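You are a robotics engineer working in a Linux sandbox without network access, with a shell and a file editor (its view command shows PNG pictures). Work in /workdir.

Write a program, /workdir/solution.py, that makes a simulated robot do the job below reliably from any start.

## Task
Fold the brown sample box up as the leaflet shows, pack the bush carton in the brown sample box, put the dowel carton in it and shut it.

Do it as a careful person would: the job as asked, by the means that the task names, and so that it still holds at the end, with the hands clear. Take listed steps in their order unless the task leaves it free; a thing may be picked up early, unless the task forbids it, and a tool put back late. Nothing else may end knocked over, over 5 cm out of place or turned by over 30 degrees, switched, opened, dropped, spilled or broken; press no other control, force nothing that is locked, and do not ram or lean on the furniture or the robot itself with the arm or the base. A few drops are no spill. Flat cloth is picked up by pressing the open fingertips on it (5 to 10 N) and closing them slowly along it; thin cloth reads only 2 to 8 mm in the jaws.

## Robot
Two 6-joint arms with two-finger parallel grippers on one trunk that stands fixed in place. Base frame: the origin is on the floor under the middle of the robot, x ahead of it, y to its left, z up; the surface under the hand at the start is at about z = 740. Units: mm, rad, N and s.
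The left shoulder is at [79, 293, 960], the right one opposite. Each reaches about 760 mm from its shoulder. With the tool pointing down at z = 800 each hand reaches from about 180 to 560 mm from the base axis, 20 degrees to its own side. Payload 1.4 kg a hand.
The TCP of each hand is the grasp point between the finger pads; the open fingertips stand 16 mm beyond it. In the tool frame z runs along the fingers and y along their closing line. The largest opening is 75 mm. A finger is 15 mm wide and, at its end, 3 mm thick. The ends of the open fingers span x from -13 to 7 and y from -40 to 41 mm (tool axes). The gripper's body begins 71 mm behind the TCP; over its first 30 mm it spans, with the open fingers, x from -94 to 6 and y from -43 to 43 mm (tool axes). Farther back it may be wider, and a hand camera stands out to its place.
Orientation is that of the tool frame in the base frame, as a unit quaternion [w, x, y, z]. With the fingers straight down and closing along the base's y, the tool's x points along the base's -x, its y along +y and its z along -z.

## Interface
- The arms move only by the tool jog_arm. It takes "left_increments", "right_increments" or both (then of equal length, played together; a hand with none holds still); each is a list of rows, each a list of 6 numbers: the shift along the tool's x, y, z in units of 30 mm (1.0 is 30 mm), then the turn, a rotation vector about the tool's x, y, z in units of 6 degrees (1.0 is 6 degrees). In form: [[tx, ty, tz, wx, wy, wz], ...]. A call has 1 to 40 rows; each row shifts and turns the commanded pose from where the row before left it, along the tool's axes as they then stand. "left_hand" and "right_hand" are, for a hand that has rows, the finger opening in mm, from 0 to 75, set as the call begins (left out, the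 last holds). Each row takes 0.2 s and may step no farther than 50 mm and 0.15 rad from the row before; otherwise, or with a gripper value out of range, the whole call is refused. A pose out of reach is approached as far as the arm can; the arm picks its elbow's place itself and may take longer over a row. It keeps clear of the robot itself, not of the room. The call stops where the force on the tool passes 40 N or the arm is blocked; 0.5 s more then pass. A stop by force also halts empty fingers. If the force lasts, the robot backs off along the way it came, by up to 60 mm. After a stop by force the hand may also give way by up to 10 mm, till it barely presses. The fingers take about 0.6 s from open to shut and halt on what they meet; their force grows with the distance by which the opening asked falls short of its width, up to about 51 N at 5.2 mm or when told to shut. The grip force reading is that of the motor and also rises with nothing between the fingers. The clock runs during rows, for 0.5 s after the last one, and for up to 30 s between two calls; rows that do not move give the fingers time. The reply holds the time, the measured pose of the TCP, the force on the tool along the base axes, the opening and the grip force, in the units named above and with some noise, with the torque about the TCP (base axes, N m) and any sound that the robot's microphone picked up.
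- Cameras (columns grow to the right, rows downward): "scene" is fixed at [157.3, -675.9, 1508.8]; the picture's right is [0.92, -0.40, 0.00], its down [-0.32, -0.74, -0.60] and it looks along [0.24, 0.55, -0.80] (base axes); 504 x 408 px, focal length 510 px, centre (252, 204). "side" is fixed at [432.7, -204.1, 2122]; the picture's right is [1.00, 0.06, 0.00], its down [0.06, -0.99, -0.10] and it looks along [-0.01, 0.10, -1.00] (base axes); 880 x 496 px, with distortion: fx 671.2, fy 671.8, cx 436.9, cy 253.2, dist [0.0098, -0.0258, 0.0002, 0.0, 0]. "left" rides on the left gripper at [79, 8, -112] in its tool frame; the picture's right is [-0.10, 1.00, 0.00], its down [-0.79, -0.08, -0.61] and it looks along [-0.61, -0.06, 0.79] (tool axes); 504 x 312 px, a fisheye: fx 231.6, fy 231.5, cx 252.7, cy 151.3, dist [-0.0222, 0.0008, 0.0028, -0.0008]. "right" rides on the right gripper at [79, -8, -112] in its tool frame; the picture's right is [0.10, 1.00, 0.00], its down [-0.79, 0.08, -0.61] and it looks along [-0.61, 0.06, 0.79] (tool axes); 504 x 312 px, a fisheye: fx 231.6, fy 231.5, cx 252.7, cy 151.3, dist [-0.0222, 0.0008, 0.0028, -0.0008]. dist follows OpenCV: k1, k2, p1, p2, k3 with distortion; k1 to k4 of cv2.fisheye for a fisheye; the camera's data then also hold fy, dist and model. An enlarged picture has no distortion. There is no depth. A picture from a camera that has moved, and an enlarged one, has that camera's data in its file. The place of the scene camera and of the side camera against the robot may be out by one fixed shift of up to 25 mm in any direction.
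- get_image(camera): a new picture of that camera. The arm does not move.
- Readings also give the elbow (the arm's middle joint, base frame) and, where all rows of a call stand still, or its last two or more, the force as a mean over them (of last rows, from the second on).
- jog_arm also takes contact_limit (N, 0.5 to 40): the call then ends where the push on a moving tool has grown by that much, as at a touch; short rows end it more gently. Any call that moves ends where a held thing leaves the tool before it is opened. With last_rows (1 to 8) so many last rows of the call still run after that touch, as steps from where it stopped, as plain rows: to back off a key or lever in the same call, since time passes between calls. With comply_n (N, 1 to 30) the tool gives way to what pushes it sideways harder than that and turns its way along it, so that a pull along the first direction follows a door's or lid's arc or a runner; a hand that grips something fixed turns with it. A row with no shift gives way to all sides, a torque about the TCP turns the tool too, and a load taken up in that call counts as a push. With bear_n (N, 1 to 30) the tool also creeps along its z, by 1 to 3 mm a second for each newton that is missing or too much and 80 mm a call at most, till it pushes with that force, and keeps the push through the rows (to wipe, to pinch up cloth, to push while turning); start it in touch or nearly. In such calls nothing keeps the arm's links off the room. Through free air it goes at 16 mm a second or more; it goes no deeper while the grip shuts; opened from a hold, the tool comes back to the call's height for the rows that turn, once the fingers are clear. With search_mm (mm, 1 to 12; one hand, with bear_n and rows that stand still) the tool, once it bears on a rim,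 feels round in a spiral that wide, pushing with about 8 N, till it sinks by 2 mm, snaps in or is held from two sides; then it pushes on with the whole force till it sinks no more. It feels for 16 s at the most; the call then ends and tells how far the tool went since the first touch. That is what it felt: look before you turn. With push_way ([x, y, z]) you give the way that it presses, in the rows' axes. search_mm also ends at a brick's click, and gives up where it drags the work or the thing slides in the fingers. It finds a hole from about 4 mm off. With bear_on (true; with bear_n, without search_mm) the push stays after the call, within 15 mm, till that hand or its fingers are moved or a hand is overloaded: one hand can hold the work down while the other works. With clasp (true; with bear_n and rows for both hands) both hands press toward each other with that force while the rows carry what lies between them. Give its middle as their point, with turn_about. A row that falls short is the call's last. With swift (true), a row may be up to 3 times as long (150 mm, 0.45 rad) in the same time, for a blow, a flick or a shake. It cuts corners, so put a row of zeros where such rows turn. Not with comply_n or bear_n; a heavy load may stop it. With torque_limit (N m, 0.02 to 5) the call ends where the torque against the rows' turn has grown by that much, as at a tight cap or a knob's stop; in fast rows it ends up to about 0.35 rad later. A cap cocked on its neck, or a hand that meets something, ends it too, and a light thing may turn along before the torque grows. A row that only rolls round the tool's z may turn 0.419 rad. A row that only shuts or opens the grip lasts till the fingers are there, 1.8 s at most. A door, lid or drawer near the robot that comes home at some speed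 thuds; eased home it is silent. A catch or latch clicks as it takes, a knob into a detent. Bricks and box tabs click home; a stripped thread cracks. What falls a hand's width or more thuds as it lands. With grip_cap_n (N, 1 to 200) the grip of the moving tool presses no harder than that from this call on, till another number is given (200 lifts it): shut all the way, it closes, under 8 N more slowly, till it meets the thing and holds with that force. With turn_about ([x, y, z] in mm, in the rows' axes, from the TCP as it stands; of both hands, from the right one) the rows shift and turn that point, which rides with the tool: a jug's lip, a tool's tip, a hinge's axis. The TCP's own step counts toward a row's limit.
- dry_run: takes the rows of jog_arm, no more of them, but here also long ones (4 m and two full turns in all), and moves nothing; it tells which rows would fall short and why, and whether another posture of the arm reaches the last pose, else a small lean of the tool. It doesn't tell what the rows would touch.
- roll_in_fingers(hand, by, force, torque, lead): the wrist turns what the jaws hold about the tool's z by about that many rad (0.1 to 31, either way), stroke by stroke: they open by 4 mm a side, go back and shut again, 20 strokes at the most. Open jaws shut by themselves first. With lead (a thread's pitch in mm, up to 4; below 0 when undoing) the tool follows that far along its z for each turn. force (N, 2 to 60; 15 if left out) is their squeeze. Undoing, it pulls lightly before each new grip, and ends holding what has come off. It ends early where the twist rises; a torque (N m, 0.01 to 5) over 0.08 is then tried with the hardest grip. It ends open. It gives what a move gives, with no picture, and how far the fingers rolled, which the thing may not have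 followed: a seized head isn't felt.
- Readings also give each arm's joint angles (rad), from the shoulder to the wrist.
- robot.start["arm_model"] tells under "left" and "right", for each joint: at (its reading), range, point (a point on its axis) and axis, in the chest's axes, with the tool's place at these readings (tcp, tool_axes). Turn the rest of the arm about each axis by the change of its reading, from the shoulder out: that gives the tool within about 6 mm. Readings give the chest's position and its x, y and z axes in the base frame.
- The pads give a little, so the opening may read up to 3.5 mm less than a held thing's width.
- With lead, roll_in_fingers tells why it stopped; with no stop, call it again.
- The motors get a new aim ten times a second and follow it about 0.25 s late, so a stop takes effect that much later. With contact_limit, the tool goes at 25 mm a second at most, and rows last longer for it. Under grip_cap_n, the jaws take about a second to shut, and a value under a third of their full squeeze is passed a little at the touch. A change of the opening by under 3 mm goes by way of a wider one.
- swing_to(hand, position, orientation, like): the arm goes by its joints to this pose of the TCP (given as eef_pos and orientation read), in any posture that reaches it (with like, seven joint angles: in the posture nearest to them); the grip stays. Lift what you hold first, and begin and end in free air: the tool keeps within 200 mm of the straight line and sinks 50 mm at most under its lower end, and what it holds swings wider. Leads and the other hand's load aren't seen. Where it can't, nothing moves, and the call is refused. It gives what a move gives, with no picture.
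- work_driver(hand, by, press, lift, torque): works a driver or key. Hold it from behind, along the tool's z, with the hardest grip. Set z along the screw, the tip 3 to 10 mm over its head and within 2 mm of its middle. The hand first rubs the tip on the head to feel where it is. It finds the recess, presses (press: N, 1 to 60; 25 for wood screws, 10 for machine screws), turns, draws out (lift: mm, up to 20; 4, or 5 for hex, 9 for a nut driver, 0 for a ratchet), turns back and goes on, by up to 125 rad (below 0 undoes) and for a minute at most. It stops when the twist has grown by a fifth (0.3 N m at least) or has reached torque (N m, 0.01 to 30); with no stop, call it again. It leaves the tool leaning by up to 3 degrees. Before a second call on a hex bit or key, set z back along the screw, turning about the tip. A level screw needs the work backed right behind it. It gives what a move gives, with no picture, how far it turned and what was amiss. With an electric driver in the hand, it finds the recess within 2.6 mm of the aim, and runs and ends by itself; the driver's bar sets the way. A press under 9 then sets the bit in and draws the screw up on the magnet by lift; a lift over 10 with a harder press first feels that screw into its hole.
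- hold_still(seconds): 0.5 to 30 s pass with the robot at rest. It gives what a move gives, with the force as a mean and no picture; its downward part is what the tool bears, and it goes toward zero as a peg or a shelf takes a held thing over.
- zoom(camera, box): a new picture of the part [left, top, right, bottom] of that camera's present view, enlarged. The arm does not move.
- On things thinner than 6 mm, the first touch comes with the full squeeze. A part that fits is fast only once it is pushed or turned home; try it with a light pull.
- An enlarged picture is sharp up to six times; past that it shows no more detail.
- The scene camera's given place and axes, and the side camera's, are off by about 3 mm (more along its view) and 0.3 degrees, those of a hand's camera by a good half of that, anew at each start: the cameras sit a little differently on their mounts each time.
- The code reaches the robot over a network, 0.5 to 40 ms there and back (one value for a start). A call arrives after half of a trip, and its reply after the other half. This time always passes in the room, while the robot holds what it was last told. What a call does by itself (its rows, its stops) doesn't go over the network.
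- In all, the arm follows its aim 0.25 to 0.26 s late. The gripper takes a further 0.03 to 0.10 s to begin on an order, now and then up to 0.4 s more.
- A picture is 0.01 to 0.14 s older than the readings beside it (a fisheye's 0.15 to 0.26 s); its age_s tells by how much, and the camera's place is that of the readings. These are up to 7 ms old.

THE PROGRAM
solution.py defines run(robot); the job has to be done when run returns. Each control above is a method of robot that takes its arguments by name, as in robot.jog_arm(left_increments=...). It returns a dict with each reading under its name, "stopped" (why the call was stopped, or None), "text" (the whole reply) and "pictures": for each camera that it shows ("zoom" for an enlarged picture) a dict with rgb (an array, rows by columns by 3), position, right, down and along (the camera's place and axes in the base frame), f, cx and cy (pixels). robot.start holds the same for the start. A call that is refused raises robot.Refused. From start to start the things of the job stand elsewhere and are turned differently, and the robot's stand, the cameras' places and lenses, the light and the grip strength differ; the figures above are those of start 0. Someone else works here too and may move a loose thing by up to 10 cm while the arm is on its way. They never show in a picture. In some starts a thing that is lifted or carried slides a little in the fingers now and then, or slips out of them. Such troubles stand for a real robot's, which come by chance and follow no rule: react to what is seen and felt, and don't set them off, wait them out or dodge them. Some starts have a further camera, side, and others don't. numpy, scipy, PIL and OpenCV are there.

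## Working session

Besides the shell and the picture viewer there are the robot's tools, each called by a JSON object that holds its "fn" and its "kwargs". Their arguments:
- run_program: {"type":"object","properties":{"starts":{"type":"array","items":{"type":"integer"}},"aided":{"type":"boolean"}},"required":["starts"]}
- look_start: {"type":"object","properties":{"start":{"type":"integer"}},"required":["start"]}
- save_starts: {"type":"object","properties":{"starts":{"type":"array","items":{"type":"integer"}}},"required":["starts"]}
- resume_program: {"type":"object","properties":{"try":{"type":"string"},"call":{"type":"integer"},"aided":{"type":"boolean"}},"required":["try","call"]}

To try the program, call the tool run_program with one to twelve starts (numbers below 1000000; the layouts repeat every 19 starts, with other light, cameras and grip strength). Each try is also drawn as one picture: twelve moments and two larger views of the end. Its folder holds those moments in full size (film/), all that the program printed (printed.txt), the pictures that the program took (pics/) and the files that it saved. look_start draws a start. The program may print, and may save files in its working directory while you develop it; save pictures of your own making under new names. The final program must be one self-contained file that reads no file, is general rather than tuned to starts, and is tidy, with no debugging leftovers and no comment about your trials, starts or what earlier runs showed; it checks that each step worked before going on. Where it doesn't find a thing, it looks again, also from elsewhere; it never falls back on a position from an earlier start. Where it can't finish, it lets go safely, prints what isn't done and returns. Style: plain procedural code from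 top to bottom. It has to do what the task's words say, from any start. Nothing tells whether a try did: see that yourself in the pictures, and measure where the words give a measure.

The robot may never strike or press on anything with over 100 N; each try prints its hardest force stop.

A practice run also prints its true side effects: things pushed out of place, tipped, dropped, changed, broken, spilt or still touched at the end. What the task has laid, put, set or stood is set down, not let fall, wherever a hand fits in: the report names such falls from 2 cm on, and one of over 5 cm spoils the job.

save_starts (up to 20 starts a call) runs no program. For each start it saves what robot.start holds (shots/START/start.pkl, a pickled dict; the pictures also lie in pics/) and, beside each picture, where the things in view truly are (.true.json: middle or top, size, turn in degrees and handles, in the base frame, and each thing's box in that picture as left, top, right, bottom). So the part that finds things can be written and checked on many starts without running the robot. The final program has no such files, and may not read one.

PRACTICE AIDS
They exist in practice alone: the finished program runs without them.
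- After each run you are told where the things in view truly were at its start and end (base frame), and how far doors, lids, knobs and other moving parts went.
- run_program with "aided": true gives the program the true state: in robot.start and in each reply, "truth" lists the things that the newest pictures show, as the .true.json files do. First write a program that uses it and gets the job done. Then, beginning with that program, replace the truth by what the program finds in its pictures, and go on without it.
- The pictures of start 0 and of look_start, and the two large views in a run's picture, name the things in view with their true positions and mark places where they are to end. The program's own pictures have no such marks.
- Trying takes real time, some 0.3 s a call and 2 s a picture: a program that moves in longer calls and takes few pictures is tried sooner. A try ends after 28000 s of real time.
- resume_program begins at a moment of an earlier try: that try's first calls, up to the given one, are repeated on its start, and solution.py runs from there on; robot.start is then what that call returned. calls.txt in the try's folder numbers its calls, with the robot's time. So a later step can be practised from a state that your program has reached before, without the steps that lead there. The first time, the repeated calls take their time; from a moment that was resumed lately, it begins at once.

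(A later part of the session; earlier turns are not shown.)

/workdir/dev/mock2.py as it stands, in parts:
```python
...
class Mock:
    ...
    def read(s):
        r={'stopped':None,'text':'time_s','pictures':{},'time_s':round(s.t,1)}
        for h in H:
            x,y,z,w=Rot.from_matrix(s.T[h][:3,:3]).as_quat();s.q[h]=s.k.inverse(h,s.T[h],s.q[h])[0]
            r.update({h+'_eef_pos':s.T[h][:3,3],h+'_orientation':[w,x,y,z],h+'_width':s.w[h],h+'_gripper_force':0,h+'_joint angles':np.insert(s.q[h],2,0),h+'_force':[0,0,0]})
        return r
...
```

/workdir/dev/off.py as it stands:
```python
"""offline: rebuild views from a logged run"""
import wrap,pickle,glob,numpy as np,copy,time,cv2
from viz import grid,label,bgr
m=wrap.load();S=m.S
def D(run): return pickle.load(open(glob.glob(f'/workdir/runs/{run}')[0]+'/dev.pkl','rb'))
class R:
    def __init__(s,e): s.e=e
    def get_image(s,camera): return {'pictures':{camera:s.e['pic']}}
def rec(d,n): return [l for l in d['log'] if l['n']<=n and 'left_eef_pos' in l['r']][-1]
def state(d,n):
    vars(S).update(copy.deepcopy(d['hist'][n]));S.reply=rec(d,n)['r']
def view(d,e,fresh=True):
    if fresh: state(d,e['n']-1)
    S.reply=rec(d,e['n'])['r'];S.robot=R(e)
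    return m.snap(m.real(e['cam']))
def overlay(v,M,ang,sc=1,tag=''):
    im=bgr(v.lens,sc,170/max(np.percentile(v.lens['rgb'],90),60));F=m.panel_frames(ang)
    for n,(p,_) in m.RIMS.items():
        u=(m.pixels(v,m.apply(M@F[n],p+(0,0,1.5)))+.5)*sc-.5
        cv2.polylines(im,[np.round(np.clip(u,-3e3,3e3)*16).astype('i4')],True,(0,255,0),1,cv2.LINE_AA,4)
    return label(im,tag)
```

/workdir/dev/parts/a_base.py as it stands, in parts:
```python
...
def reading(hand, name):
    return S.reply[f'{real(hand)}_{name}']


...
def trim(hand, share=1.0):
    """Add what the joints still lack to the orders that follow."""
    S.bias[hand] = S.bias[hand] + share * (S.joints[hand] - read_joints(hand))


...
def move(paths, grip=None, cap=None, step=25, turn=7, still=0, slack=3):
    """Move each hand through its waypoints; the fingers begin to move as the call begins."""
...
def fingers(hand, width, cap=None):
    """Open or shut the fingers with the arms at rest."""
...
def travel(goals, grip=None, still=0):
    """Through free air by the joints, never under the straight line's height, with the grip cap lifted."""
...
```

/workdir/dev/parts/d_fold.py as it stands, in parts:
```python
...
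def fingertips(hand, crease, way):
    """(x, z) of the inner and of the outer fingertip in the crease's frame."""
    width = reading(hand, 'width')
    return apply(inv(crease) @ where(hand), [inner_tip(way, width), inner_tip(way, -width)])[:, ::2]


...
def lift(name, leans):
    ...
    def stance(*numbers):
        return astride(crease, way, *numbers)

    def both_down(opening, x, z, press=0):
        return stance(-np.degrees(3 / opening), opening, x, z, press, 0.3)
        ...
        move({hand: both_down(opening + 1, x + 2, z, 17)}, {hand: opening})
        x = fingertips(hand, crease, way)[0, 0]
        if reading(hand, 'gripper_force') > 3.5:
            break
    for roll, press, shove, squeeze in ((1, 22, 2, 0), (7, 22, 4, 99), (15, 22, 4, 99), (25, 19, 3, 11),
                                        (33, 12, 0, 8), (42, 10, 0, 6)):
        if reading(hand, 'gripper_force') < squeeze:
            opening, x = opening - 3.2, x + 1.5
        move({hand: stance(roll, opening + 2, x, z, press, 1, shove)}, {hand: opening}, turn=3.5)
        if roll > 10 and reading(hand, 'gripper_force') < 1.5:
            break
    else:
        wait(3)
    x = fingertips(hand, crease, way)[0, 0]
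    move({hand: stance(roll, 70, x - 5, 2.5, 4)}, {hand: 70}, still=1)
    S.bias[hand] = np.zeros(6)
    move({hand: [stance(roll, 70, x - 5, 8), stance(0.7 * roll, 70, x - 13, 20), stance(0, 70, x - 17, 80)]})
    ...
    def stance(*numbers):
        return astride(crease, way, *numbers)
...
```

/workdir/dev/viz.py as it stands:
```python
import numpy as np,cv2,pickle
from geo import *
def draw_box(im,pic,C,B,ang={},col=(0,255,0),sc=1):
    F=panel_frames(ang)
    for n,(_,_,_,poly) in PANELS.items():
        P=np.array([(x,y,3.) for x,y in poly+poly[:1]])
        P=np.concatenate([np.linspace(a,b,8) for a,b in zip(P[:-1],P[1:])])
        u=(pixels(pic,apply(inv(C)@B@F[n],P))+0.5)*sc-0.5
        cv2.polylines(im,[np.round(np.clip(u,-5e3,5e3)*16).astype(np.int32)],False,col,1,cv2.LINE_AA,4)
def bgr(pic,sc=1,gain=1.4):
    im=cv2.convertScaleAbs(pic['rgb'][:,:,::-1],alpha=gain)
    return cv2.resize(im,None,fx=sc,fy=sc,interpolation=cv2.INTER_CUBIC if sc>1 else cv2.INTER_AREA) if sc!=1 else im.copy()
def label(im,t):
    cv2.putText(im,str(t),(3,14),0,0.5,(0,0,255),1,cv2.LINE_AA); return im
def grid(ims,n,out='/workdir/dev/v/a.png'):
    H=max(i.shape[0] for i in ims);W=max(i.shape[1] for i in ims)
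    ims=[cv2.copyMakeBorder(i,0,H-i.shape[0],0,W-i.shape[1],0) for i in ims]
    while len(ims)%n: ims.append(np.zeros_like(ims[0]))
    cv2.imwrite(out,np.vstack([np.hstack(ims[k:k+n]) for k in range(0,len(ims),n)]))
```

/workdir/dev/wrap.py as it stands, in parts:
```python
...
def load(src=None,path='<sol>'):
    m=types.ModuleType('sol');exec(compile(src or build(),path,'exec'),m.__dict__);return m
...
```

{"fn": "run_program", "kwargs": {"starts": [3,4,8,6], "aided": true}}

```text
start 3: the program ran to its end; ended at 512 s after 355 calls; force stops 0; side effects: none; picture: runs/068_start3/film.png
truly, at the start (base frame, mm): brown sample box middle [352.0, -135.0, 741.0], turned 167.0 degrees; bush carton middle [612.0, 173.0, 748.0], turned -75.0 degrees; brown sample box inside top [351.0, -136.0, 743.0], turned 167.0 degrees; dowel carton middle [439.0, 100.0, 748.0], turned -34.0 degrees; brown sample box right side middle [235.0, -109.0, 741.0], turned to -0.0 degrees (shut 90.0, open 0.0); brown sample box back wall middle [329.0, -237.0, 741.0], turned to -0.0 degrees (shut 90.0, open 0.0); brown sample box front wall middle [374.0, -33.0, 741.0], turned to -0.0 degrees (shut 90.0, open 0.0); brown sample box right back ear middle [213.0, -209.0, 741.0], turned to 0.0 degrees (shut 90.0, open 0.0); brown sample box right front ear middle [258.0, -9.0, 741.0], turned to -0.0 degrees (shut 90.0, open 0.0); brown sample box wall top middle [381.0, -3.0, 741.0], turned to -0.0 degrees (shut 90.0, open 0.0); brown sample box left side middle [468.0, -161.0, 741.0], turned to -0.0 degrees (shut 90.0, open 0.0); brown sample box inner wall middle [388.0, 27.0, 741.0], turned to -0.0 degrees (shut 90.0, open 0.0); brown sample box left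 back ear middle [445.0, -261.0, 741.0], turned to 0.0 degrees (shut 90.0, open 0.0); brown sample box left front ear middle [490.0, -61.0, 741.0], turned to -0.0 degrees (shut 90.0, open 0.0); brown sample box lid middle [307.0, -333.0, 741.0], turned to 0.0 degrees (shut 90.0, open 0.0); brown sample box right lid wing middle [201.0, -313.0, 741.0], turned to 0.0 degrees (shut 90.0, open 0.0)
truly, at the end (base frame, mm): brown sample box middle [380.0, -22.0, 741.0], turned 177.0 degrees; bush carton middle [422.0, 250.0, 748.0], turned 0.0 degrees; brown sample box inside top [380.0, -24.0, 743.0], turned 177.0 degrees; dowel carton middle [312.0, 251.0, 748.0], turned 0.0 degrees; brown sample box right side middle [261.0, -16.0, 742.0], turned to 0.0 degrees (shut 90.0, open 0.0); brown sample box right back ear middle [256.0, -119.0, 742.0], turned to 0.4 degrees (shut 90.0, open 0.0); brown sample box back wall middle [375.0, -126.0, 742.0], turned to 0.1 degrees (shut 90.0, open 0.0); brown sample box right front ear middle [266.0, 86.0, 742.0], turned to 0.4 degrees (shut 90.0, open 0.0); brown sample box right lid wing middle [262.0, -223.0, 745.0], turned to 8.3 degrees (shut 90.0, open 0.0); brown sample box front wall middle [385.0, 82.0, 742.0], turned to 0.3 degrees (shut 90.0, open 0.0); brown sample box lid middle [370.0, -225.0, 742.0], turned to -0.1 degrees (shut 90.0, open 0.0); brown sample box wall top middle [386.0, 113.0, 742.0], turned to 0.3 degrees (shut 90.0, open 0.0); brown sample box inner wall middle [388.0, 143.0, 742.0], turned to 0.5 degrees (shut 90.0, open 0.0); brown sample box left side middle [499.0, -28.0, 742.0], turned to 0.5 degrees (shut 90.0, open 0.0); brown sample box left back ear middle [494.0, -131.0, 742.0], turned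 to 0.2 degrees (shut 90.0, open 0.0); brown sample box left front ear middle [504.0, 74.0, 742.0], turned to 0.3 degrees (shut 90.0, open 0.0)
truly, parts that move: brown sample box right side turns from 90 (shut) to 0 (open) degrees: -0 at the start, -0 to 0.3 on the way, 0 at the end; brown sample box back wall turns from 90 (shut) to 0 (open) degrees: -0 at the start, -0.1 to 0.2 on the way, 0.1 at the end; brown sample box front wall turns from 90 (shut) to 0 (open) degrees: -0 at the start, -0.2 to 0.7 on the way, 0.3 at the end; brown sample box right back ear turns from 90 (shut) to 0 (open) degrees: 0 at the start, 0 to 0.4 on the way, 0.4 at the end; brown sample box right front ear turns from 90 (shut) to 0 (open) degrees: -0 at the start, -0 to 0.4 on the way, 0.4 at the end; brown sample box wall top turns from 90 (shut) to 0 (open) degrees: -0 at the start, -0.6 to 0.3 on the way, 0.3 at the end; brown sample box left side turns from 90 (shut) to 0 (open) degrees: -0 at the start, -0 to 8.7 on the way, 0.5 at the end; brown sample box inner wall turns from 90 (shut) to 0 (open) degrees: -0 at the start, -0 to 0.8 on the way, 0.5 at the end
== find_blank True call 12 t8 [ 352 -135  167]
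== park_cartons True call 38 t49 [ 352 -135  167]
== lay_out_blank True call 68 t91 [345 -34 181]
  [95] ['attempt', 'lift'] stopped in row 3 (right hand): the held thing left the tool; the commanded pose is now the measured one
== lifts None call 355 t512 [380 -22 177]
wall 329 near side:0 far side:0 near front ear:0 far front ear:0 near back ear:0 far back ear:0 front:0 top:0 inner:0 back:0 lid:-0 near wing:8

start 4: the program ran to its end; ended at 479 s after 334 calls; force stops 0; side effects: none; picture: runs/068_start4/film.png
truly, at the start (base frame, mm): brown sample box middle [424.0, -219.0, 741.0], turned -177.0 degrees; bush carton middle [618.0, 111.0, 748.0], turned 9.0 degrees; brown sample box inside top [424.0, -221.0, 743.0], turned -177.0 degrees; dowel carton middle [452.0, 284.0, 748.0], turned -49.0 degrees; brown sample box front wall middle [419.0, -115.0, 741.0], turned to -0.0 degrees (shut 90.0, open 0.0); brown sample box right side middle [305.0, -225.0, 741.0], turned to -0.0 degrees (shut 90.0, open 0.0); brown sample box right front ear middle [301.0, -122.0, 741.0], turned to -0.0 degrees (shut 90.0, open 0.0); brown sample box wall top middle [418.0, -84.0, 741.0], turned to -0.0 degrees (shut 90.0, open 0.0); brown sample box inner wall middle [417.0, -54.0, 741.0], turned to -0.0 degrees (shut 90.0, open 0.0); brown sample box back wall middle [429.0, -324.0, 741.0], turned to -0.0 degrees (shut 90.0, open 0.0); brown sample box right back ear middle [310.0, -327.0, 741.0], turned to 0.0 degrees (shut 90.0, open 0.0); brown sample box left side middle [543.0, -214.0, 741.0], turned to -0.0 degrees (shut 90.0, open 0.0); brown sample box left front ear middle [538.0, -112.0, 741.0], turned to -0.0 degrees (shut 90.0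, open 0.0); brown sample box left back ear middle [548.0, -317.0, 741.0], turned to 0.0 degrees (shut 90.0, open 0.0); brown sample box lid middle [433.0, -423.0, 741.0], turned to 0.0 degrees (shut 90.0, open 0.0); brown sample box right lid wing middle [325.0, -431.0, 741.0], turned to 0.0 degrees (shut 90.0, open 0.0)
truly, at the end (base frame, mm): brown sample box middle [385.0, -26.0, 741.0], turned 176.0 degrees; bush carton middle [307.0, 247.0, 748.0], turned 0.0 degrees; brown sample box inside top [385.0, -27.0, 743.0], turned 176.0 degrees; dowel carton middle [452.0, 284.0, 748.0], turned -49.0 degrees; brown sample box right side middle [268.0, -18.0, 751.0], turned to 19.6 degrees (shut 90.0, open 0.0); brown sample box right back ear middle [261.0, -121.0, 751.0], turned to 0.1 degrees (shut 90.0, open 0.0); brown sample box right front ear middle [274.0, 84.0, 751.0], turned to 0.2 degrees (shut 90.0, open 0.0); brown sample box back wall middle [379.0, -130.0, 742.0], turned to 0.1 degrees (shut 90.0, open 0.0); brown sample box right lid wing middle [264.0, -225.0, 742.0], turned to 0.0 degrees (shut 90.0, open 0.0); brown sample box front wall middle [392.0, 78.0, 742.0], turned to 0.2 degrees (shut 90.0, open 0.0); brown sample box lid middle [372.0, -229.0, 742.0], turned to -0.2 degrees (shut 90.0, open 0.0); brown sample box wall top middle [394.0, 109.0, 742.0], turned to 0.2 degrees (shut 90.0, open 0.0); brown sample box inner wall middle [396.0, 139.0, 742.0], turned to 0.5 degrees (shut 90.0, open 0.0); brown sample box left side middle [504.0, -33.0, 742.0], turned to 0.1 degrees (shut 90.0, open 0.0); brown sample box left back ear middle [497.0, -136.0, 742.0], turned to 0.3 degrees (shut 90.0, open 0.0); brown sample box lid flap middle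 [366.0, -323.0, 742.0], turned to 0.2 degrees (shut 90.0, open 0.0)
truly, parts that move: brown sample box front wall turns from 90 (shut) to 0 (open) degrees: -0 at the start, -0.2 to 0.3 on the way, 0.2 at the end; brown sample box right side turns from 90 (shut) to 0 (open) degrees: -0 at the start, -0 to 43.2 on the way, 19.6 at the end; brown sample box right front ear turns from 90 (shut) to 0 (open) degrees: -0 at the start, -0 to 0.2 on the way, 0.2 at the end; brown sample box wall top turns from 90 (shut) to 0 (open) degrees: -0 at the start, -0.6 to 0.3 on the way, 0.2 at the end; brown sample box inner wall turns from 90 (shut) to 0 (open) degrees: -0 at the start, -0 to 8.2 on the way, 0.5 at the end; brown sample box back wall turns from 90 (shut) to 0 (open) degrees: -0 at the start, -0.1 to 0.2 on the way, 0.1 at the end; brown sample box right back ear turns from 90 (shut) to 0 (open) degrees: 0 at the start, 0 to 0.1 on the way, 0.1 at the end; brown sample box left side turns from 90 (shut) to 0 (open) degrees: -0 at the start, -0 to 0.2 on the way, 0.1 at the end
== find_blank True call 12 t7 [ 424 -219  183]
== park_cartons True call 29 t34 [ 424 -219  183]
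== lay_out_blank True call 68 t90 [340 -44 180]
== lifts None call 334 t478 [385 -26 176]
wall 307 near side:20 far side:0 near front ear:0 near back ear:0 far back ear:0 front:0 top:0 inner:0 back:0 lid:-0 near wing:0 flap:0

start 8: the program ran to its end; ended at 456 s after 321 calls; force stops 0; side effects: none; picture: runs/068_start8/film.png
truly, at the start (base frame, mm): brown sample box middle [356.0, -63.0, 741.0], turned -163.0 degrees; bush carton middle [461.0, 337.0, 748.0], turned 80.0 degrees; brown sample box inside top [356.0, -65.0, 743.0], turned -163.0 degrees; dowel carton middle [468.0, 195.0, 748.0], turned -1.0 degrees; brown sample box inner wall middle [308.0, 95.0, 741.0], turned to -0.0 degrees (shut 90.0, open 0.0); brown sample box right side middle [242.0, -98.0, 741.0], turned to -0.0 degrees (shut 90.0, open 0.0); brown sample box right front ear middle [212.0, 1.0, 741.0], turned to -0.0 degrees (shut 90.0, open 0.0); brown sample box wall top middle [317.0, 66.0, 741.0], turned to -0.0 degrees (shut 90.0, open 0.0); brown sample box front wall middle [326.0, 36.0, 741.0], turned to -0.0 degrees (shut 90.0, open 0.0); brown sample box left front ear middle [440.0, 69.0, 741.0], turned to -0.0 degrees (shut 90.0, open 0.0); brown sample box right back ear middle [271.0, -196.0, 741.0], turned to 0.0 degrees (shut 90.0, open 0.0); brown sample box back wall middle [386.0, -163.0, 741.0], turned to -0.0 degrees (shut 90.0, open 0.0); brown sample box left side middle [470.0, -29.0, 741.0], turned to -0.0 degrees (shut 90.0, open 0.0); brown sample box right lid wing middle [311.0, -292.0, 741.0], turned to 0.0 degrees (shut 90.0, open 0.0); brown sample box left back ear middle [499.0, -128.0, 741.0], turned to 0.0 degrees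 (shut 90.0, open 0.0); brown sample box lid middle [414.0, -258.0, 741.0], turned to 0.0 degrees (shut 90.0, open 0.0)
truly, at the end (base frame, mm): brown sample box middle [384.0, -21.0, 741.0], turned 178.0 degrees; bush carton middle [461.0, 337.0, 748.0], turned 80.0 degrees; brown sample box inside top [384.0, -23.0, 743.0], turned 178.0 degrees; dowel carton middle [307.0, 251.0, 748.0], turned 1.0 degrees; brown sample box right side middle [266.0, -18.0, 749.0], turned to 15.9 degrees (shut 90.0, open 0.0); brown sample box right back ear middle [264.0, -121.0, 749.0], turned to 0.4 degrees (shut 90.0, open 0.0); brown sample box back wall middle [382.0, -125.0, 742.0], turned to 0.2 degrees (shut 90.0, open 0.0); brown sample box right front ear middle [269.0, 85.0, 749.0], turned to 0.2 degrees (shut 90.0, open 0.0); brown sample box right lid wing middle [271.0, -225.0, 742.0], turned to 0.1 degrees (shut 90.0, open 0.0); brown sample box front wall middle [387.0, 83.0, 742.0], turned to 0.3 degrees (shut 90.0, open 0.0); brown sample box lid middle [379.0, -224.0, 742.0], turned to -0.2 degrees (shut 90.0, open 0.0); brown sample box wall top middle [388.0, 114.0, 742.0], turned to 0.2 degrees (shut 90.0, open 0.0); brown sample box inner wall middle [389.0, 143.0, 750.0], turned to 16.3 degrees (shut 90.0, open 0.0); brown sample box left side middle [503.0, -24.0, 742.0], turned to 0.1 degrees (shut 90.0, open 0.0); brown sample box left back ear middle [501.0, -127.0, 742.0], turned to 0.6 degrees (shut 90.0, open 0.0); brown sample box left front ear middle [506.0, 78.0, 742.0], turned to 0.3 degrees (shut 90.0, open 0.0)
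truly, parts that move: brown sample box inner wall turns from 90 (shut) to 0 (open) degrees: -0 at the start, -0 to 37.8 on the way, 16.3 at the end; brown sample box right side turns from 90 (shut) to 0 (open) degrees: -0 at the start, -0 to 43.4 on the way, 15.9 at the end; brown sample box right front ear turns from 90 (shut) to 0 (open) degrees: -0 at the start, -0 to 0.3 on the way, 0.2 at the end; brown sample box wall top turns from 90 (shut) to 0 (open) degrees: -0 at the start, -1.2 to 5.7 on the way, 0.2 at the end; brown sample box front wall turns from 90 (shut) to 0 (open) degrees: -0 at the start, -0.4 to 0.5 on the way, 0.3 at the end; brown sample box left front ear turns from 90 (shut) to 0 (open) degrees: -0 at the start, -0 to 0.3 on the way, 0.3 at the end; brown sample box right back ear turns from 90 (shut) to 0 (open) degrees: 0 at the start, 0 to 0.5 on the way, 0.4 at the end; brown sample box back wall turns from 90 (shut) to 0 (open) degrees: -0 at the start, -0.5 to 0.3 on the way, 0.2 at the end
== find_blank True call 12 t7 [356 -63 197]
== park_cartons True call 21 t20 [356 -63 197]
== lay_out_blank True call 51 t56 [337 -37 185]
== lifts None call 321 t456 [384 -21 178]
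wall 293 near side:16 far side:0 near front ear:0 far front ear:0 near back ear:0 far back ear:1 front:0 top:0 inner:16 back:0 lid:-0 near wing:0

start 6: the program ran to its end; ended at 425 s after 295 calls; force stops 1, the hardest at 40 N; side effects: none; picture: runs/068_start6/film.png
truly, at the start (base frame, mm): brown sample box middle [452.0, -60.0, 741.0], turned 153.0 degrees; bush carton middle [542.0, 210.0, 748.0], turned 35.0 degrees; brown sample box inside top [452.0, -61.0, 743.0], turned 153.0 degrees; dowel carton middle [517.0, 302.0, 748.0], turned -172.0 degrees; brown sample box lid flap middle [315.0, -324.0, 741.0], turned to 0.0 degrees (shut 90.0, open 0.0); brown sample box lid middle [359.0, -240.0, 741.0], turned to 0.0 degrees (shut 90.0, open 0.0); brown sample box left lid wing middle [453.0, -293.0, 741.0], turned to 0.0 degrees (shut 90.0, open 0.0); brown sample box right lid wing middle [261.0, -193.0, 741.0], turned to 0.0 degrees (shut 90.0, open 0.0); brown sample box back wall middle [404.0, -152.0, 741.0], turned to -0.0 degrees (shut 90.0, open 0.0); brown sample box left back ear middle [511.0, -205.0, 741.0], turned to 0.0 degrees (shut 90.0, open 0.0); brown sample box right back ear middle [299.0, -96.0, 741.0], turned to 0.0 degrees (shut 90.0, open 0.0)
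truly, at the end (base frame, mm): brown sample box middle [394.0, -28.0, 741.0], turned 177.0 degrees; bush carton middle [415.0, 249.0, 748.0], turned 0.0 degrees; brown sample box inside top [394.0, -30.0, 743.0], turned 177.0 degrees; dowel carton middle [309.0, 249.0, 748.0], turned -179.0 degrees; brown sample box right side middle [276.0, -22.0, 750.0], turned to 18.3 degrees (shut 90.0, open 0.0); brown sample box right back ear middle [271.0, -124.0, 750.0], turned to 0.6 degrees (shut 90.0, open 0.0); brown sample box right front ear middle [282.0, 81.0, 750.0], turned to 0.2 degrees (shut 90.0, open 0.0); brown sample box back wall middle [388.0, -133.0, 741.0], turned to 0.0 degrees (shut 90.0, open 0.0); brown sample box right lid wing middle [275.0, -229.0, 749.0], turned to 20.7 degrees (shut 90.0, open 0.0); brown sample box front wall middle [400.0, 76.0, 742.0], turned to 0.2 degrees (shut 90.0, open 0.0); brown sample box lid middle [382.0, -231.0, 741.0], turned to -0.0 degrees (shut 90.0, open 0.0); brown sample box wall top middle [402.0, 106.0, 742.0], turned to 0.1 degrees (shut 90.0, open 0.0); brown sample box inner wall middle [403.0, 136.0, 749.0], turned to 14.8 degrees (shut 90.0, open 0.0); brown sample box left side middle [513.0, -35.0, 742.0], turned to 0.1 degrees (shut 90.0, open 0.0); brown sample box left back ear middle [507.0, -138.0, 742.0], turned to 0.1 degrees (shut 90.0, open 0.0); brown sample box lid flap middle [377.0, -326.0, 742.0], turned to 0.2 degrees (shut 90.0, open 0.0)
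truly, parts that move: brown sample box lid flap turns from 90 (shut) to 0 (open) degrees: 0 at the start, 0 to 0.3 on the way, 0.2 at the end; brown sample box lid turns from 90 (shut) to 0 (open) degrees: 0 at the start, -0.2 to 0.3 on the way, -0 at the end; brown sample box left lid wing turns from 90 (shut) to 0 (open) degrees: 0 at the start, 0 to 44.3 on the way, 20.7 at the end; brown sample box right lid wing turns from 90 (shut) to 0 (open) degrees: 0 at the start, 0 to 44.3 on the way, 20.7 at the end; brown sample box back wall turns from 90 (shut) to 0 (open) degrees: -0 at the start, -0.4 to 0.2 on the way, 0 at the end; brown sample box left back ear turns from 90 (shut) to 0 (open) degrees: 0 at the start, 0 to 0.2 on the way, 0.1 at the end; brown sample box right back ear turns from 90 (shut) to 0 (open) degrees: 0 at the start, 0 to 0.6 on the way, 0.6 at the end; brown sample box right front ear turns from 90 (shut) to 0 (open) degrees: -0 at the start, -0 to 0.3 on the way, 0.2 at the end
== find_blank True call 12 t9 [452 -60 152]
== park_cartons True call 30 t37 [452 -60 152]
== lay_out_blank True call 69 t99 [350 -41 176]
  [274] ['attempt', 'lift'] stopped in row 3 (right hand): the force on the tool passed its limit at 40 N (the readings are from after the stop); the commanded pose is now the measured one
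lift: stopped in row 3 (right hand): the force on the tool passed its limit at 40 N (the readings are from after the stop); the commanded pose is now the measured one
== lifts None call 295 t425 [394 -28 177]
wall 276 near side:18 far side:0 near front ear:0 near back ear:1 far back ear:0 front:0 top:0 inner:15 back:0 lid:-0 near wing:21 flap:0
```

```bash
cd /workdir/dev; python lt.py 068 | cut -c1-260
```

```text
68_start3 72 far si lean1 a0 BAD 0 x2 dz2.5 w56.3 G3|x5 dz2.6 w52.3 G0|x8 dz2.6 w49.1 G0|x11 dz2.8 w45.8 G0|[r-0 d0.2 x9 w46 G0]|[r5 d-4.7 x6 w42 G0]|[r12 d-11.7 x4 w39 G0]
68_start3 87 far si lean1 a0 BAD 9 x2 dz2.6 w55.6 G1|x3 dz2.5 w53.5 G5|[r0 d3.0 x1 w54 G5]|[r5 d3.3 x-1 w52 G13]|[r13 d-13.1 x14 w47 G0]|[r12 d-12.3 x-3 w46 G0]
68_start3 101 far si lean1 a0 BAD 0 x3 dz2.6 w55.4 G0|x5 dz2.8 w52.1 G0|x8 dz2.7 w48.9 G0|x11 dz2.7 w45.8 G0|[r-0 d0.1 x9 w46 G0]|[r5 d-4.6 x6 w42 G0]|[r12 d-11.8 x5 w39 G0]
68_start3 117 far wi lean-1 a0 BAD 0 x4 dz2.5 w48.1 G2|x6 dz2.8 w43.7 G0|x9 dz2.8 w41.2 G0|x12 dz2.6 w38.0 G0|[r-0 d0.2 x9 w38 G0]|[r5 d-5.0 x6 w34 G0]|[r12 d-12.1 x5 w31 G0]
68_start3 132 far wi lean-1 a0 BAD 0 x4 dz2.6 w47.7 G0|x6 dz2.9 w44.1 G0|x9 dz2.8 w40.9 G0|x12 dz2.7 w37.6 G0|[r-0 d0.3 x9 w38 G0]|[r5 d-4.6 x6 w34 G0]|[r12 d-12.1 x5 w31 G0]
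68_start3 147 far wi lean-1 a0 BAD 0 x5 dz2.4 w47.9 G1|x7 dz2.7 w44.5 G0|x10 dz2.6 w41.4 G0|x13 dz2.7 w38.2 G0|[r0 d-0.1 x10 w38 G0]|[r5 d-4.8 x7 w35 G0]|[r12 d-12.2 x6 w31 G0]
68_start3 163 inner lean1 a0 BAD 1 x3 dz2.4 w54.6 G0|x7 dz2.5 w50.4 G0|x10 dz2.6 w47.2 G0|x13 dz2.6 w44.1 G0|[r-1 d1.1 x11 w44 G0]|[r5 d-4.0 x10 w41 G0]|[r12 d-11.8 x9 w37 G0]
68_start3 178 inner lean1 a1 BAD 1 x3 dz2.3 w54.6 G3|x7 dz2.5 w50.4 G0|x9 dz2.4 w47.7 G2|x13 dz2.5 w44.5 G0|[r-0 d1.0 x11 w44 G0]|[r4 d-3.9 x10 w41 G0]|[r12 d-11.8 x8 w38 G0]
68_start3 193 inner lean0 a1 BAD 1 x3 dz2.3 w55.2 G3|x6 dz2.5 w51.4 G2|x9 dz2.4 w47.9 G2|x12 dz2.4 w44.7 G0|[r-1 d1.2 x10 w45 G0]|[r5 d-4.2 x9 w41 G0]|[r12 d-11.9 x8 w38 G0]
68_start3 218 flap lean-0 a0 BAD 8 x3 dz2.2 w47.5 G5|[r-0 d2.3 x1 w48 G3]|[r5 d3.3 x-1 w47 G15]|[r12 d-12.1 x0 w40 G0]
68_start3 230 flap lean0 a0 BAD 0 x3 dz2.3 w46.6 G0|x7 dz2.4 w43.5 G0|x10 dz2.3 w40.3 G0|x13 dz2.5 w37.2 G0|[r-1 d0.9 x11 w37 G0]|[r4 d-4.3 x9 w34 G0]|[r12 d-11.5 x8 w30 G0]
68_start3 245 flap lean0 a0 BAD 0 x3 dz2.1 w47.2 G4|[r-0 d0.6 x2 w47 G0]|[r4 d-4.0 x1 w43 G0]|[r12 d-11.8 x-0 w40 G0]
68_start3 267 near w lean1 a0 BAD 0 x3 dz2.5 w47.2 G2|x6 dz2.6 w44.3 G1|x8 dz2.6 w41.8 G2|x12 dz2.7 w37.8 G0|[r-0 d0.2 x11 w38 G0]|[r6 d-5.4 x10 w34 G0]|[r13 d-12.8 x9 w30 G0]
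68_start3 282 near w lean1 a0 BAD 0 x3 dz2.5 w48.3 G2|x5 dz2.7 w44.5 G1|x8 dz2.6 w41.6 G1|x12 dz2.5 w38.2 G4|[r0 d0.1 x11 w38 G4]|[r5 d-5.1 x10 w34 G0]|[r13 d-12.9 x9 w31 G0]
68_start3 297 near w lean15 a0 BAD 27 x0 dz2.4 w48.3 G2|x3 dz2.3 w45.4 G6|[r0 d3.0 x2 w45 G6]|[r6 d3.2 x3 w43 G10]|[r14 d3.4 x4 w41 G17]|[r24 d3.5 x3 w41 G17]
68_start3 313 near s lean0 a0 BAD 0 x3 dz2.2 w56.1 G1|x5 dz2.4 w52.9 G0|x9 dz2.4 w48.9 G0|x12 dz2.4 w45.8 G0|[r-1 d0.8 x10 w46 G0]|[r5 d-4.4 x9 w42 G0]|[r12 d-12.2 x8 w39 G0]
68_start3 328 near s lean0 a0 BAD 0 x3 dz2.3 w56.1 G2|x6 dz2.4 w52.3 G1|x9 dz2.5 w49.1 G0|x12 dz2.4 w46.0 G0|[r-0 d0.6 x10 w46 G0]|[r5 d-5.0 x9 w42 G0]|[r12 d-12.1 x8 w39 G0]
68_start3 343 near s lean1 a0 BAD 0 x3 dz2.2 w56.1 G2|x6 dz2.3 w53.1 G1|x10 dz2.3 w49.1 G0|x13 dz2.4 w46.0 G0|x11 dz1.0 w46.0 G0|[r5 d-4.7 x9 w42 G0]|[r12 d-11.9 x8 w39 G0]
68_start4 72 far si lean1 a0 BAD 0 x5 dz2.4 w55.3 G0|x7 dz2.8 w52.0 G0|x9 dz3.1 w49.2 G0|x13 dz2.7 w45.9 G0|[r-0 d0.2 x11 w46 G0]|[r5 d-4.6 x8 w43 G0]|[r12 d-12.1 x7 w39 G0]
68_start4 87 far si lean1 a0 BAD 0 x2 dz2.5 w55.5 G0|x5 dz2.8 w52.2 G0|x8 dz2.6 w49.0 G0|x11 dz2.7 w45.6 G0|[r-0 d0.5 x9 w46 G0]|[r5 d-4.7 x6 w42 G0]|[r12 d-11.8 x5 w39 G0]
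68_start4 102 far si lean1 a0 BAD 0 x3 dz2.4 w55.7 G0|x5 dz2.6 w52.4 G0|x8 dz2.6 w49.2 G0|x10 dz2.5 w46.3 G1|[r0 d-0.1 x9 w46 G1]|[r5 d-4.8 x6 w43 G0]|[r12 d-11.8 x4 w39 G0]
68_start4 118 far wi lean-0 a0 BAD 0 x2 dz2.8 w47.3 G0|x5 dz3.1 w44.0 G0|x9 dz3.1 w40.7 G0|x11 dz3.2 w38.0 G0|[r-1 d0.7 x8 w38 G0]|[r4 d-4.4 x5 w35 G0]|[r11 d-11.3 x4 w31 G0]
68_start4 133 far wi lean-0 a0 BAD 0 x4 dz2.5 w47.9 G1|x7 dz2.7 w44.5 G0|x10 dz2.6 w41.4 G0|x13 dz2.6 w38.1 G0|[r-0 d0.3 x11 w38 G0]|[r5 d-4.7 x7 w35 G0]|[r12 d-12.0 x6 w31 G0]
68_start4 148 far wi lean-0 a0 BAD 1 x3 dz2.5 w47.9 G2|x6 dz2.6 w45.0 G0|x9 dz2.7 w41.0 G0|x12 dz2.6 w38.3 G2|[r-0 d0.3 x9 w38 G2]|[r5 d-4.9 x5 w35 G0]|[r12 d-12.3 x4 w31 G0]
68_start4 164 inner lean1 a0 BAD 1 x4 dz2.4 w54.3 G3|x6 dz2.6 w51.3 G0|x10 dz2.6 w47.5 G1|x13 dz2.5 w44.5 G0|x11 dz0.9 w44.5 G0|[r5 d-4.1 x9 w41 G0]|[r12 d-11.2 x9 w37 G0]
68_start4 179 inner lean1 a1 BAD 8 x3 dz2.3 w54.6 G3|x5 dz2.3 w51.8 G7|[r-0 d2.9 x3 w52 G7]|[r5 d2.8 x2 w51 G21]|[r14 d-12.8 x5 w44 G0]
68_start4 192 inner lean1 a1 BAD 1 x5 dz2.5 w54.6 G0|x8 dz2.6 w50.5 G0|x11 dz2.7 w47.3 G0|x14 dz2.6 w44.2 G0|[r-1 d1.1 x12 w44 G0]|[r4 d-3.6 x11 w41 G0]|[r12 d-11.1 x10 w37 G0]
68_start4 217 flap lean-0 a0 BAD 0 x4 dz2.2 w46.9 G0|x7 dz2.2 w43.9 G0|x10 dz2.4 w40.6 G0|x14 dz2.3 w37.3 G0|[r-1 d0.9 x12 w37 G0]|[r4 d-4.3 x10 w34 G0]|[r12 d-11.6 x9 w30 G0]
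68_start4 232 flap lean1 a0 BAD 0 x4 dz2.0 w47.9 G2|x7 dz2.2 w43.8 G0|x10 dz2.4 w40.5 G0|x14 dz2.5 w37.2 G0|[r-1 d0.7 x12 w37 G0]|[r4 d-4.3 x10 w34 G0]|[r12 d-12.0 x9 w30 G0]
68_start4 247 flap lean-0 a0 BAD 0 x4 dz2.1 w46.8 G0|x8 dz2.2 w43.7 G0|x11 dz2.4 w40.4 G0|x15 dz2.5 w37.1 G0|[r-1 d0.9 x13 w37 G0]|[r4 d-4.2 x11 w34 G0]|[r12 d-11.8 x10 w30 G0]
68_start4 272 near w lean0 a0 BAD 0 x4 dz2.7 w48.0 G1|x6 dz2.7 w44.1 G1|x9 dz2.7 w41.2 G0|x12 dz2.9 w38.0 G0|[r-0 d0.4 x11 w38 G0]|[r5 d-5.2 x10 w34 G0]|[r13 d-12.8 x9 w31 G0]
68_start4 287 near w lean0 a0 BAD 0 x4 dz2.6 w47.6 G2|x6 dz3.0 w44.3 G0|x8 dz2.7 w41.9 G3|x12 dz2.7 w38.1 G1|[r0 d0.1 x11 w38 G1]|[r5 d-4.9 x10 w35 G0]|[r12 d-12.0 x9 w31 G0]
68_start4 302 near w lean-0 a0 BAD 0 x3 dz2.7 w47.7 G0|x5 dz2.8 w44.9 G2|x9 dz2.7 w41.2 G3|x12 dz2.6 w37.4 G0|[r-0 d0.3 x11 w37 G0]|[r5 d-5.2 x10 w34 G0]|[r13 d-13.2 x10 w30 G0]
68_start4 318 near s lean1 a0 OK  43 x3 dz2.4 w56.1 G2|x6 dz2.3 w53.2 G6|[r-0 d2.6 x4 w53 G5]|[r6 d2.6 x4 w52 G17]|[r13 d3.0 x3 w51 G33]|[r23 d3.2 x2 w51 G32]
68_start6 73 far si lean1 a0 BAD 0 x3 dz2.2 w56.3 G4|[r-0 d0.4 x0 w56 G0]|[r4 d-3.9 x-3 w52 G0]|[r12 d-11.2 x-5 w48 G0]
68_start6 85 far si lean0 a0 BAD 0 x3 dz2.4 w55.9 G1|x5 dz2.8 w52.5 G0|x8 dz2.6 w49.6 G0|x11 dz2.6 w46.2 G0|[r-0 d0.4 x9 w46 G0]|[r5 d-4.6 x6 w43 G0]|[r12 d-11.5 x4 w39 G0]
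68_start6 100 far si lean0 a0 BAD 0 x3 dz2.3 w56.1 G2|x5 dz2.5 w52.3 G0|x8 dz2.7 w49.1 G0|x11 dz2.6 w46.0 G0|[r-0 d0.4 x9 w46 G0]|[r4 d-4.4 x5 w42 G0]|[r12 d-11.6 x4 w39 G0]
68_start6 116 far wi lean0 a0 BAD 0 x6 dz2.5 w47.2 G0|x8 dz3.0 w44.1 G0|x12 dz2.6 w40.7 G0|x15 dz2.8 w37.6 G0|[r-0 d0.5 x11 w38 G0]|[r5 d-4.7 x9 w34 G0]|[r12 d-11.7 x7 w30 G0]
68_start6 131 far wi lean1 a0 OK  44 x2 dz2.4 w48.3 G6|[r0 d3.3 x1 w48 G5]|[r5 d4.4 x-2 w46 G13]|[r13 d4.4 x-3 w44 G17]|[r23 d4.5 x-3 w44 G17]
68_start6 150 inner lean0 a-0 BAD 7 x2 dz2.6 w55.4 G6|[r-1 d2.1 x-0 w55 G5]|[r5 d2.3 x-1 w54 G19]|[r13 d-12.1 x2 w47 G0]
68_start6 162 inner lean0 a1 OK  35 x3 dz2.4 w54.6 G4|[r-1 d2.6 x1 w54 G2]|[r4 d2.5 x-1 w54 G14]|[r12 d1.9 x-0 w50 G13]|[r22 d-0.3 x-1 w50 G13]
68_start6 190 flap lean-0 a0 BAD 0 x4 dz2.0 w47.5 G0|x7 dz2.4 w44.1 G0|x11 dz2.3 w40.7 G0|x14 dz2.3 w37.6 G0|[r-1 d0.8 x12 w38 G0]|[r4 d-4.3 x10 w34 G0]|[r12 d-11.8 x8 w31 G0]
68_start6 205 flap lean-0 a0 BAD 0 x5 dz2.1 w47.2 G0|x8 dz2.3 w43.9 G0|x11 dz2.3 w40.5 G0|x14 dz2.3 w37.4 G0|[r-1 d0.8 x12 w38 G0]|[r5 d-4.5 x10 w34 G0]|[r12 d-11.5 x9 w30 G0]
68_start6 220 flap lean-0 a0 BAD 0 x5 dz2.0 w46.8 G1|x8 dz2.2 w43.5 G0|x12 dz2.5 w40.1 G0|x14 dz2.7 w37.6 G0|x12 dz0.7 w37.8 G0|[r4 d-4.1 x10 w34 G0]|[r11 d-11.1 x9 w31 G0]
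68_start6 245 near w lean16 a0 OK  44 x1 dz2.5 w48.1 G3|x5 dz2.6 w44.7 G4|[r-0 d3.1 x4 w45 G4]|[r6 d3.2 x4 w43 G12]|[r14 d3.4 x4 w41 G21]|[r24 d3.6 x4 w41 G20]
68_start6 265 near s lean0 a0 BAD 7 x3 dz2.4 w56.1 G2|x6 dz2.5 w52.5 G2|x8 dz2.5 w50.2 G4|x7 dz0.9 w50.2 G5
68_start6 279 near s lean1 a0 OK  43 x3 dz2.4 w56.3 G2|x6 dz2.4 w52.9 G5|[r-0 d2.6 x4 w53 G3]|[r5 d3.1 x2 w52 G15]|[r13 d3.1 x2 w50 G22]|[r23 d3.4 x1 w50 G22]
68_start8 55 far si lean-0 a0 BAD 0 x3 dz2.6 w56.0 G3|x5 dz2.7 w53.3 G1|x9 dz2.6 w49.0 G0|x12 dz2.6 w45.9 G0|[r-0 d0.1 x10 w46 G0]|[r5 d-5.0 x7 w42 G0]|[r13 d-12.5 x6 w39 G0]
68_start8 70 far si lean-1 a0 BAD 9 x1 dz2.4 w55.6 G2|x4 dz2.7 w52.7 G0|x6 dz2.5 w50.0 G2|x9 dz2.5 w47.3 G7|[r0 d2.7 x7 w47 G7]|[r5 d3.1 x4 w47 G19]|[r13 d-13.4 x7 w39 G0]
68_start8 85 far si lean-0 a0 BAD 0 x4 dz2.7 w55.1 G0|x6 dz2.7 w52.6 G0|x9 dz2.6 w49.3 G0|x12 dz2.8 w46.1 G0|[r0 d-0.0 x11 w46 G0]|[r5 d-5.0 x8 w43 G0]|[r12 d-11.9 x7 w39 G0]
68_start8 101 far wi lean-2 a0 BAD 0 x3 dz2.5 w47.3 G0|x6 dz3.2 w43.9 G0|x9 dz2.7 w40.9 G0|x12 dz2.8 w37.4 G0|[r0 d-0.1 x11 w38 G0]|[r5 d-4.9 x6 w34 G0]|[r12 d-11.8 x5 w31 G0]
68_start8 116 far wi lean-2 a0 BAD 0 x3 dz2.2 w48.2 G3|x5 dz2.8 w43.9 G0|x8 dz2.8 w41.0 G0|x11 dz2.6 w38.0 G0|[r-0 d0.3 x9 w38 G0]|[r5 d-5.0 x5 w34 G0]|[r12 d-12.4 x4 w31 G0]
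68_start8 131 far wi lean-1 a0 BAD 0 x4 dz2.5 w47.0 G0|x6 dz2.7 w44.3 G0|x10 dz2.6 w40.9 G0|x13 dz2.8 w37.4 G0|[r0 d-0.0 x10 w38 G0]|[r5 d-4.9 x7 w34 G0]|[r12 d-12.0 x6 w31 G0]
68_start8 147 inner lean-0 a-0 BAD 8 x2 dz2.4 w54.9 G5|[r0 d2.2 x0 w54 G3]|[r6 d1.9 x-1 w54 G15]|[r13 d-12.6 x1 w47 G0]
68_start8 159 inner lean1 a1 BAD 1 x2 dz2.5 w54.4 G2|x4 dz2.5 w51.8 G4|x7 dz2.5 w48.4 G3|x11 dz2.6 w44.6 G1|[r-0 d0.9 x9 w45 G2]|[r5 d-4.3 x8 w41 G0]|[r12 d-11.4 x7 w38 G0]
68_start8 174 inner lean1 a1 OK  38 x2 dz2.5 w54.9 G2|x5 dz2.5 w51.5 G3|x8 dz2.5 w48.1 G4|[r-0 d3.0 x6 w48 G4]|[r5 d3.0 x4 w48 G14]|[r13 d1.7 x5 w46 G21]|[r23 d1.0 x3 w46 G20]
68_start8 202 flap lean-0 a0 OK  44 x3 dz2.3 w47.5 G1|x6 dz2.5 w44.3 G4|[r-1 d3.0 x5 w44 G3]|[r5 d3.4 x3 w44 G14]|[r13 d3.6 x2 w44 G31]|[r23 d3.7 x1 w43 G31]
68_start8 231 near w lean0 a0 BAD 0 x6 dz2.8 w47.2 G0|x9 dz2.7 w44.1 G0|x12 dz2.8 w40.9 G0|x15 dz2.8 w37.6 G0|[r-1 d0.6 x14 w38 G0]|[r5 d-4.9 x13 w34 G0]|[r12 d-12.3 x12 w31 G0]
68_start8 246 near w lean-0 a0 BAD 1 x3 dz2.7 w47.9 G1|x6 dz2.7 w43.9 G0|x9 dz2.6 w41.4 G2|x12 dz2.7 w38.5 G0|[r-0 d0.2 x11 w38 G0]|[r5 d-5.2 x10 w34 G0]|[r13 d-12.9 x10 w31 G0]
68_start8 261 near w lean0 a0 BAD 0 x3 dz2.6 w48.2 G2|x7 dz2.7 w44.3 G0|x10 dz2.6 w41.2 G1|x13 dz2.7 w38.0 G0|[r-0 d0.2 x12 w38 G0]|[r5 d-5.0 x11 w34 G0]|[r13 d-12.5 x10 w30 G0]
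68_start8 277 near s lean-13 a0 BAD 0 x3 dz2.6 w56.0 G0|x6 dz2.6 w53.1 G1|x10 dz2.6 w49.1 G0|x13 dz2.7 w46.3 G0|[r-1 d0.6 x11 w46 G0]|[r4 d-4.4 x10 w42 G0]|[r12 d-11.8 x9 w39 G0]
68_start8 292 near s lean-14 a0 BAD 0 x1 dz2.6 w55.8 G2|x3 dz2.7 w52.9 G1|x6 dz2.6 w50.0 G1|x10 dz2.9 w45.7 G0|x9 dz0.8 w45.7 G0|[r5 d-4.6 x8 w42 G0]|[r12 d-11.9 x7 w39 G0]
68_start8 307 near s lean-15 a0 OK  43 x1 dz2.5 w56.2 G3|x4 dz2.5 w52.9 G4|[r-0 d2.3 x3 w53 G4]|[r5 d2.7 x1 w52 G16]|[r13 d2.8 x2 w48 G11]|[r23 d2.8 x1 w48 G26]
```

```bash
cd /workdir/dev
python - <<'E'
from off import *
import glob
for run in sorted(glob.glob('/workdir/runs/068*')):
    d=pickle.load(open(run+'/dev.pkl','rb'));seq=[];cur=None
    for l in d['log']:
        if 'lift' in l['stack']:
            if cur is None: cur=[];seq.append(cur)
            cur.append(l)
        else: cur=None
    out=[]
    for c in seq:
        h='left' if 'left_increments' in c[0]['args'] else 'right'
        F=[np.array(l['r'][h+'_force']) for l in c]
        k=np.argmax([np.linalg.norm(f) for f in F]);out.append(f"{h[0]}{c[3]['r'][h+'_eef_pos'][0]:.0f}:{np.linalg.norm(F[k]):.0f}")
    print(run[-6:],*out)
d=D('068_start6')
for l in d['log']:
    if 266<=l['n']<=275: print(l['n'],l['r']['right_force'],l['r']['right_width'],l['r']['right_joint angles'])
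E
python - <<'E'
s=open('parts/d_fold.py').read()
a=s.index('    def both_down(');b=s.index("        move({hand: stance(roll, opening + 2, x, z, press, 1, shove)}")
new='''    def both_down(x, z, press=0, share=0):
        return stance(-np.degrees(2.5 / extent), extent + 9, x, z, press, share)
    travel({hand: stance(0, extent + 9, -4, 75)[0]}, {hand: extent + 9})
    move({hand: both_down(-4, 9)}, step=15, still=1)
    trim(hand)
    move({hand: [both_down(-4, 3), both_down(-4, 2, 4)]}, step=3)
    x, z = fingertips(hand, crease, way)[0]
    move({hand: both_down(x, z, 17, 0.6)})
    for opening in extent + 1 - 3.2 * np.arange(4):
        fingers(hand, opening)
        if reading(hand, 'gripper_force') > 4:
            break
    x = fingertips(hand, crease, way)[0, 0]
    for roll, press, shove, squeeze in ((0, 20, 1, 0), (6, 20, 4, 12), (14, 20, 4, 12), (25, 19, 3, 11),
                                        (33, 12, 0, 8), (42, 10, 0, 6)):
        if reading(hand, 'gripper_force') < squeeze:
            opening, x = opening - 3.2, x + 1
'''
s=s[:a]+new+s[b:]
open('parts/d_fold.py','w').write(s)
E
```

```text
start3 r466:23 r468:24 r458:22 r449:22 r447:23 r447:24 l335:22 l334:23 l335:22 r329:24 r331:24 r331:23 r268:24 r264:22 r263:22 r258:25 r256:23 r253:23
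start4 r461:24 r462:24 r466:24 r450:23 r451:23 r450:23 l322:26 l320:25 l322:24 r327:24 r329:24 r326:24 r264:24 r262:22 r261:22 r261:23
start6 r465:23 r466:22 r467:23 r446:24 r444:23 l345:23 l346:25 r324:24 r323:24 r324:23 r261:23 r256:23 r260:23
start8 r458:24 r461:23 r454:24 r464:23 r466:24 r466:25 l322:23 l321:23 l321:23 r336:25 r265:23 r263:23 r262:25 r260:24 r260:22 r259:25
266 [0.5, -0.4, 0.9] 61.9 [0.981, 0.565, 0.0, 2.021, 0.51, 1.604, -0.532]
267 [2.5, 2.9, 7.6] 61.9 [0.983, 0.572, 0.0, 2.044, 0.473, 1.609, -0.524]
268 [-0.4, -1.5, 18.9] 61.7 [0.979, 0.579, 0.0, 2.04, 0.475, 1.599, -0.527]
269 [1.3, 0.8, 17.2] 56.1 [0.983, 0.576, 0.0, 2.046, 0.469, 1.6, -0.525]
270 [1.3, 0.8, 16.5] 52.5 [0.988, 0.572, 0.0, 2.054, 0.461, 1.604, -0.518]
271 [2.1, 1.8, 17.3] 50.2 [0.991, 0.571, 0.0, 2.056, 0.461, 1.604, -0.517]
272 [-4.4, 0.8, 21.0] 50.2 [0.974, 0.59, 0.0, 2.023, 0.501, 1.585, -0.531]
273 [-8.5, -1.5, 21.8] 49.8 [0.929, 0.63, 0.0, 1.941, 0.606, 1.506, -0.581]
274 [0.4, 1.6, -0.4] 50.2 [0.892, 0.661, 0.0, 1.862, 0.717, 1.424, -0.62]
275 [0.7, 2.7, 2.4] 60.1 [0.895, 0.661, 0.0, 1.864, 0.714, 1.422, -0.621]
```

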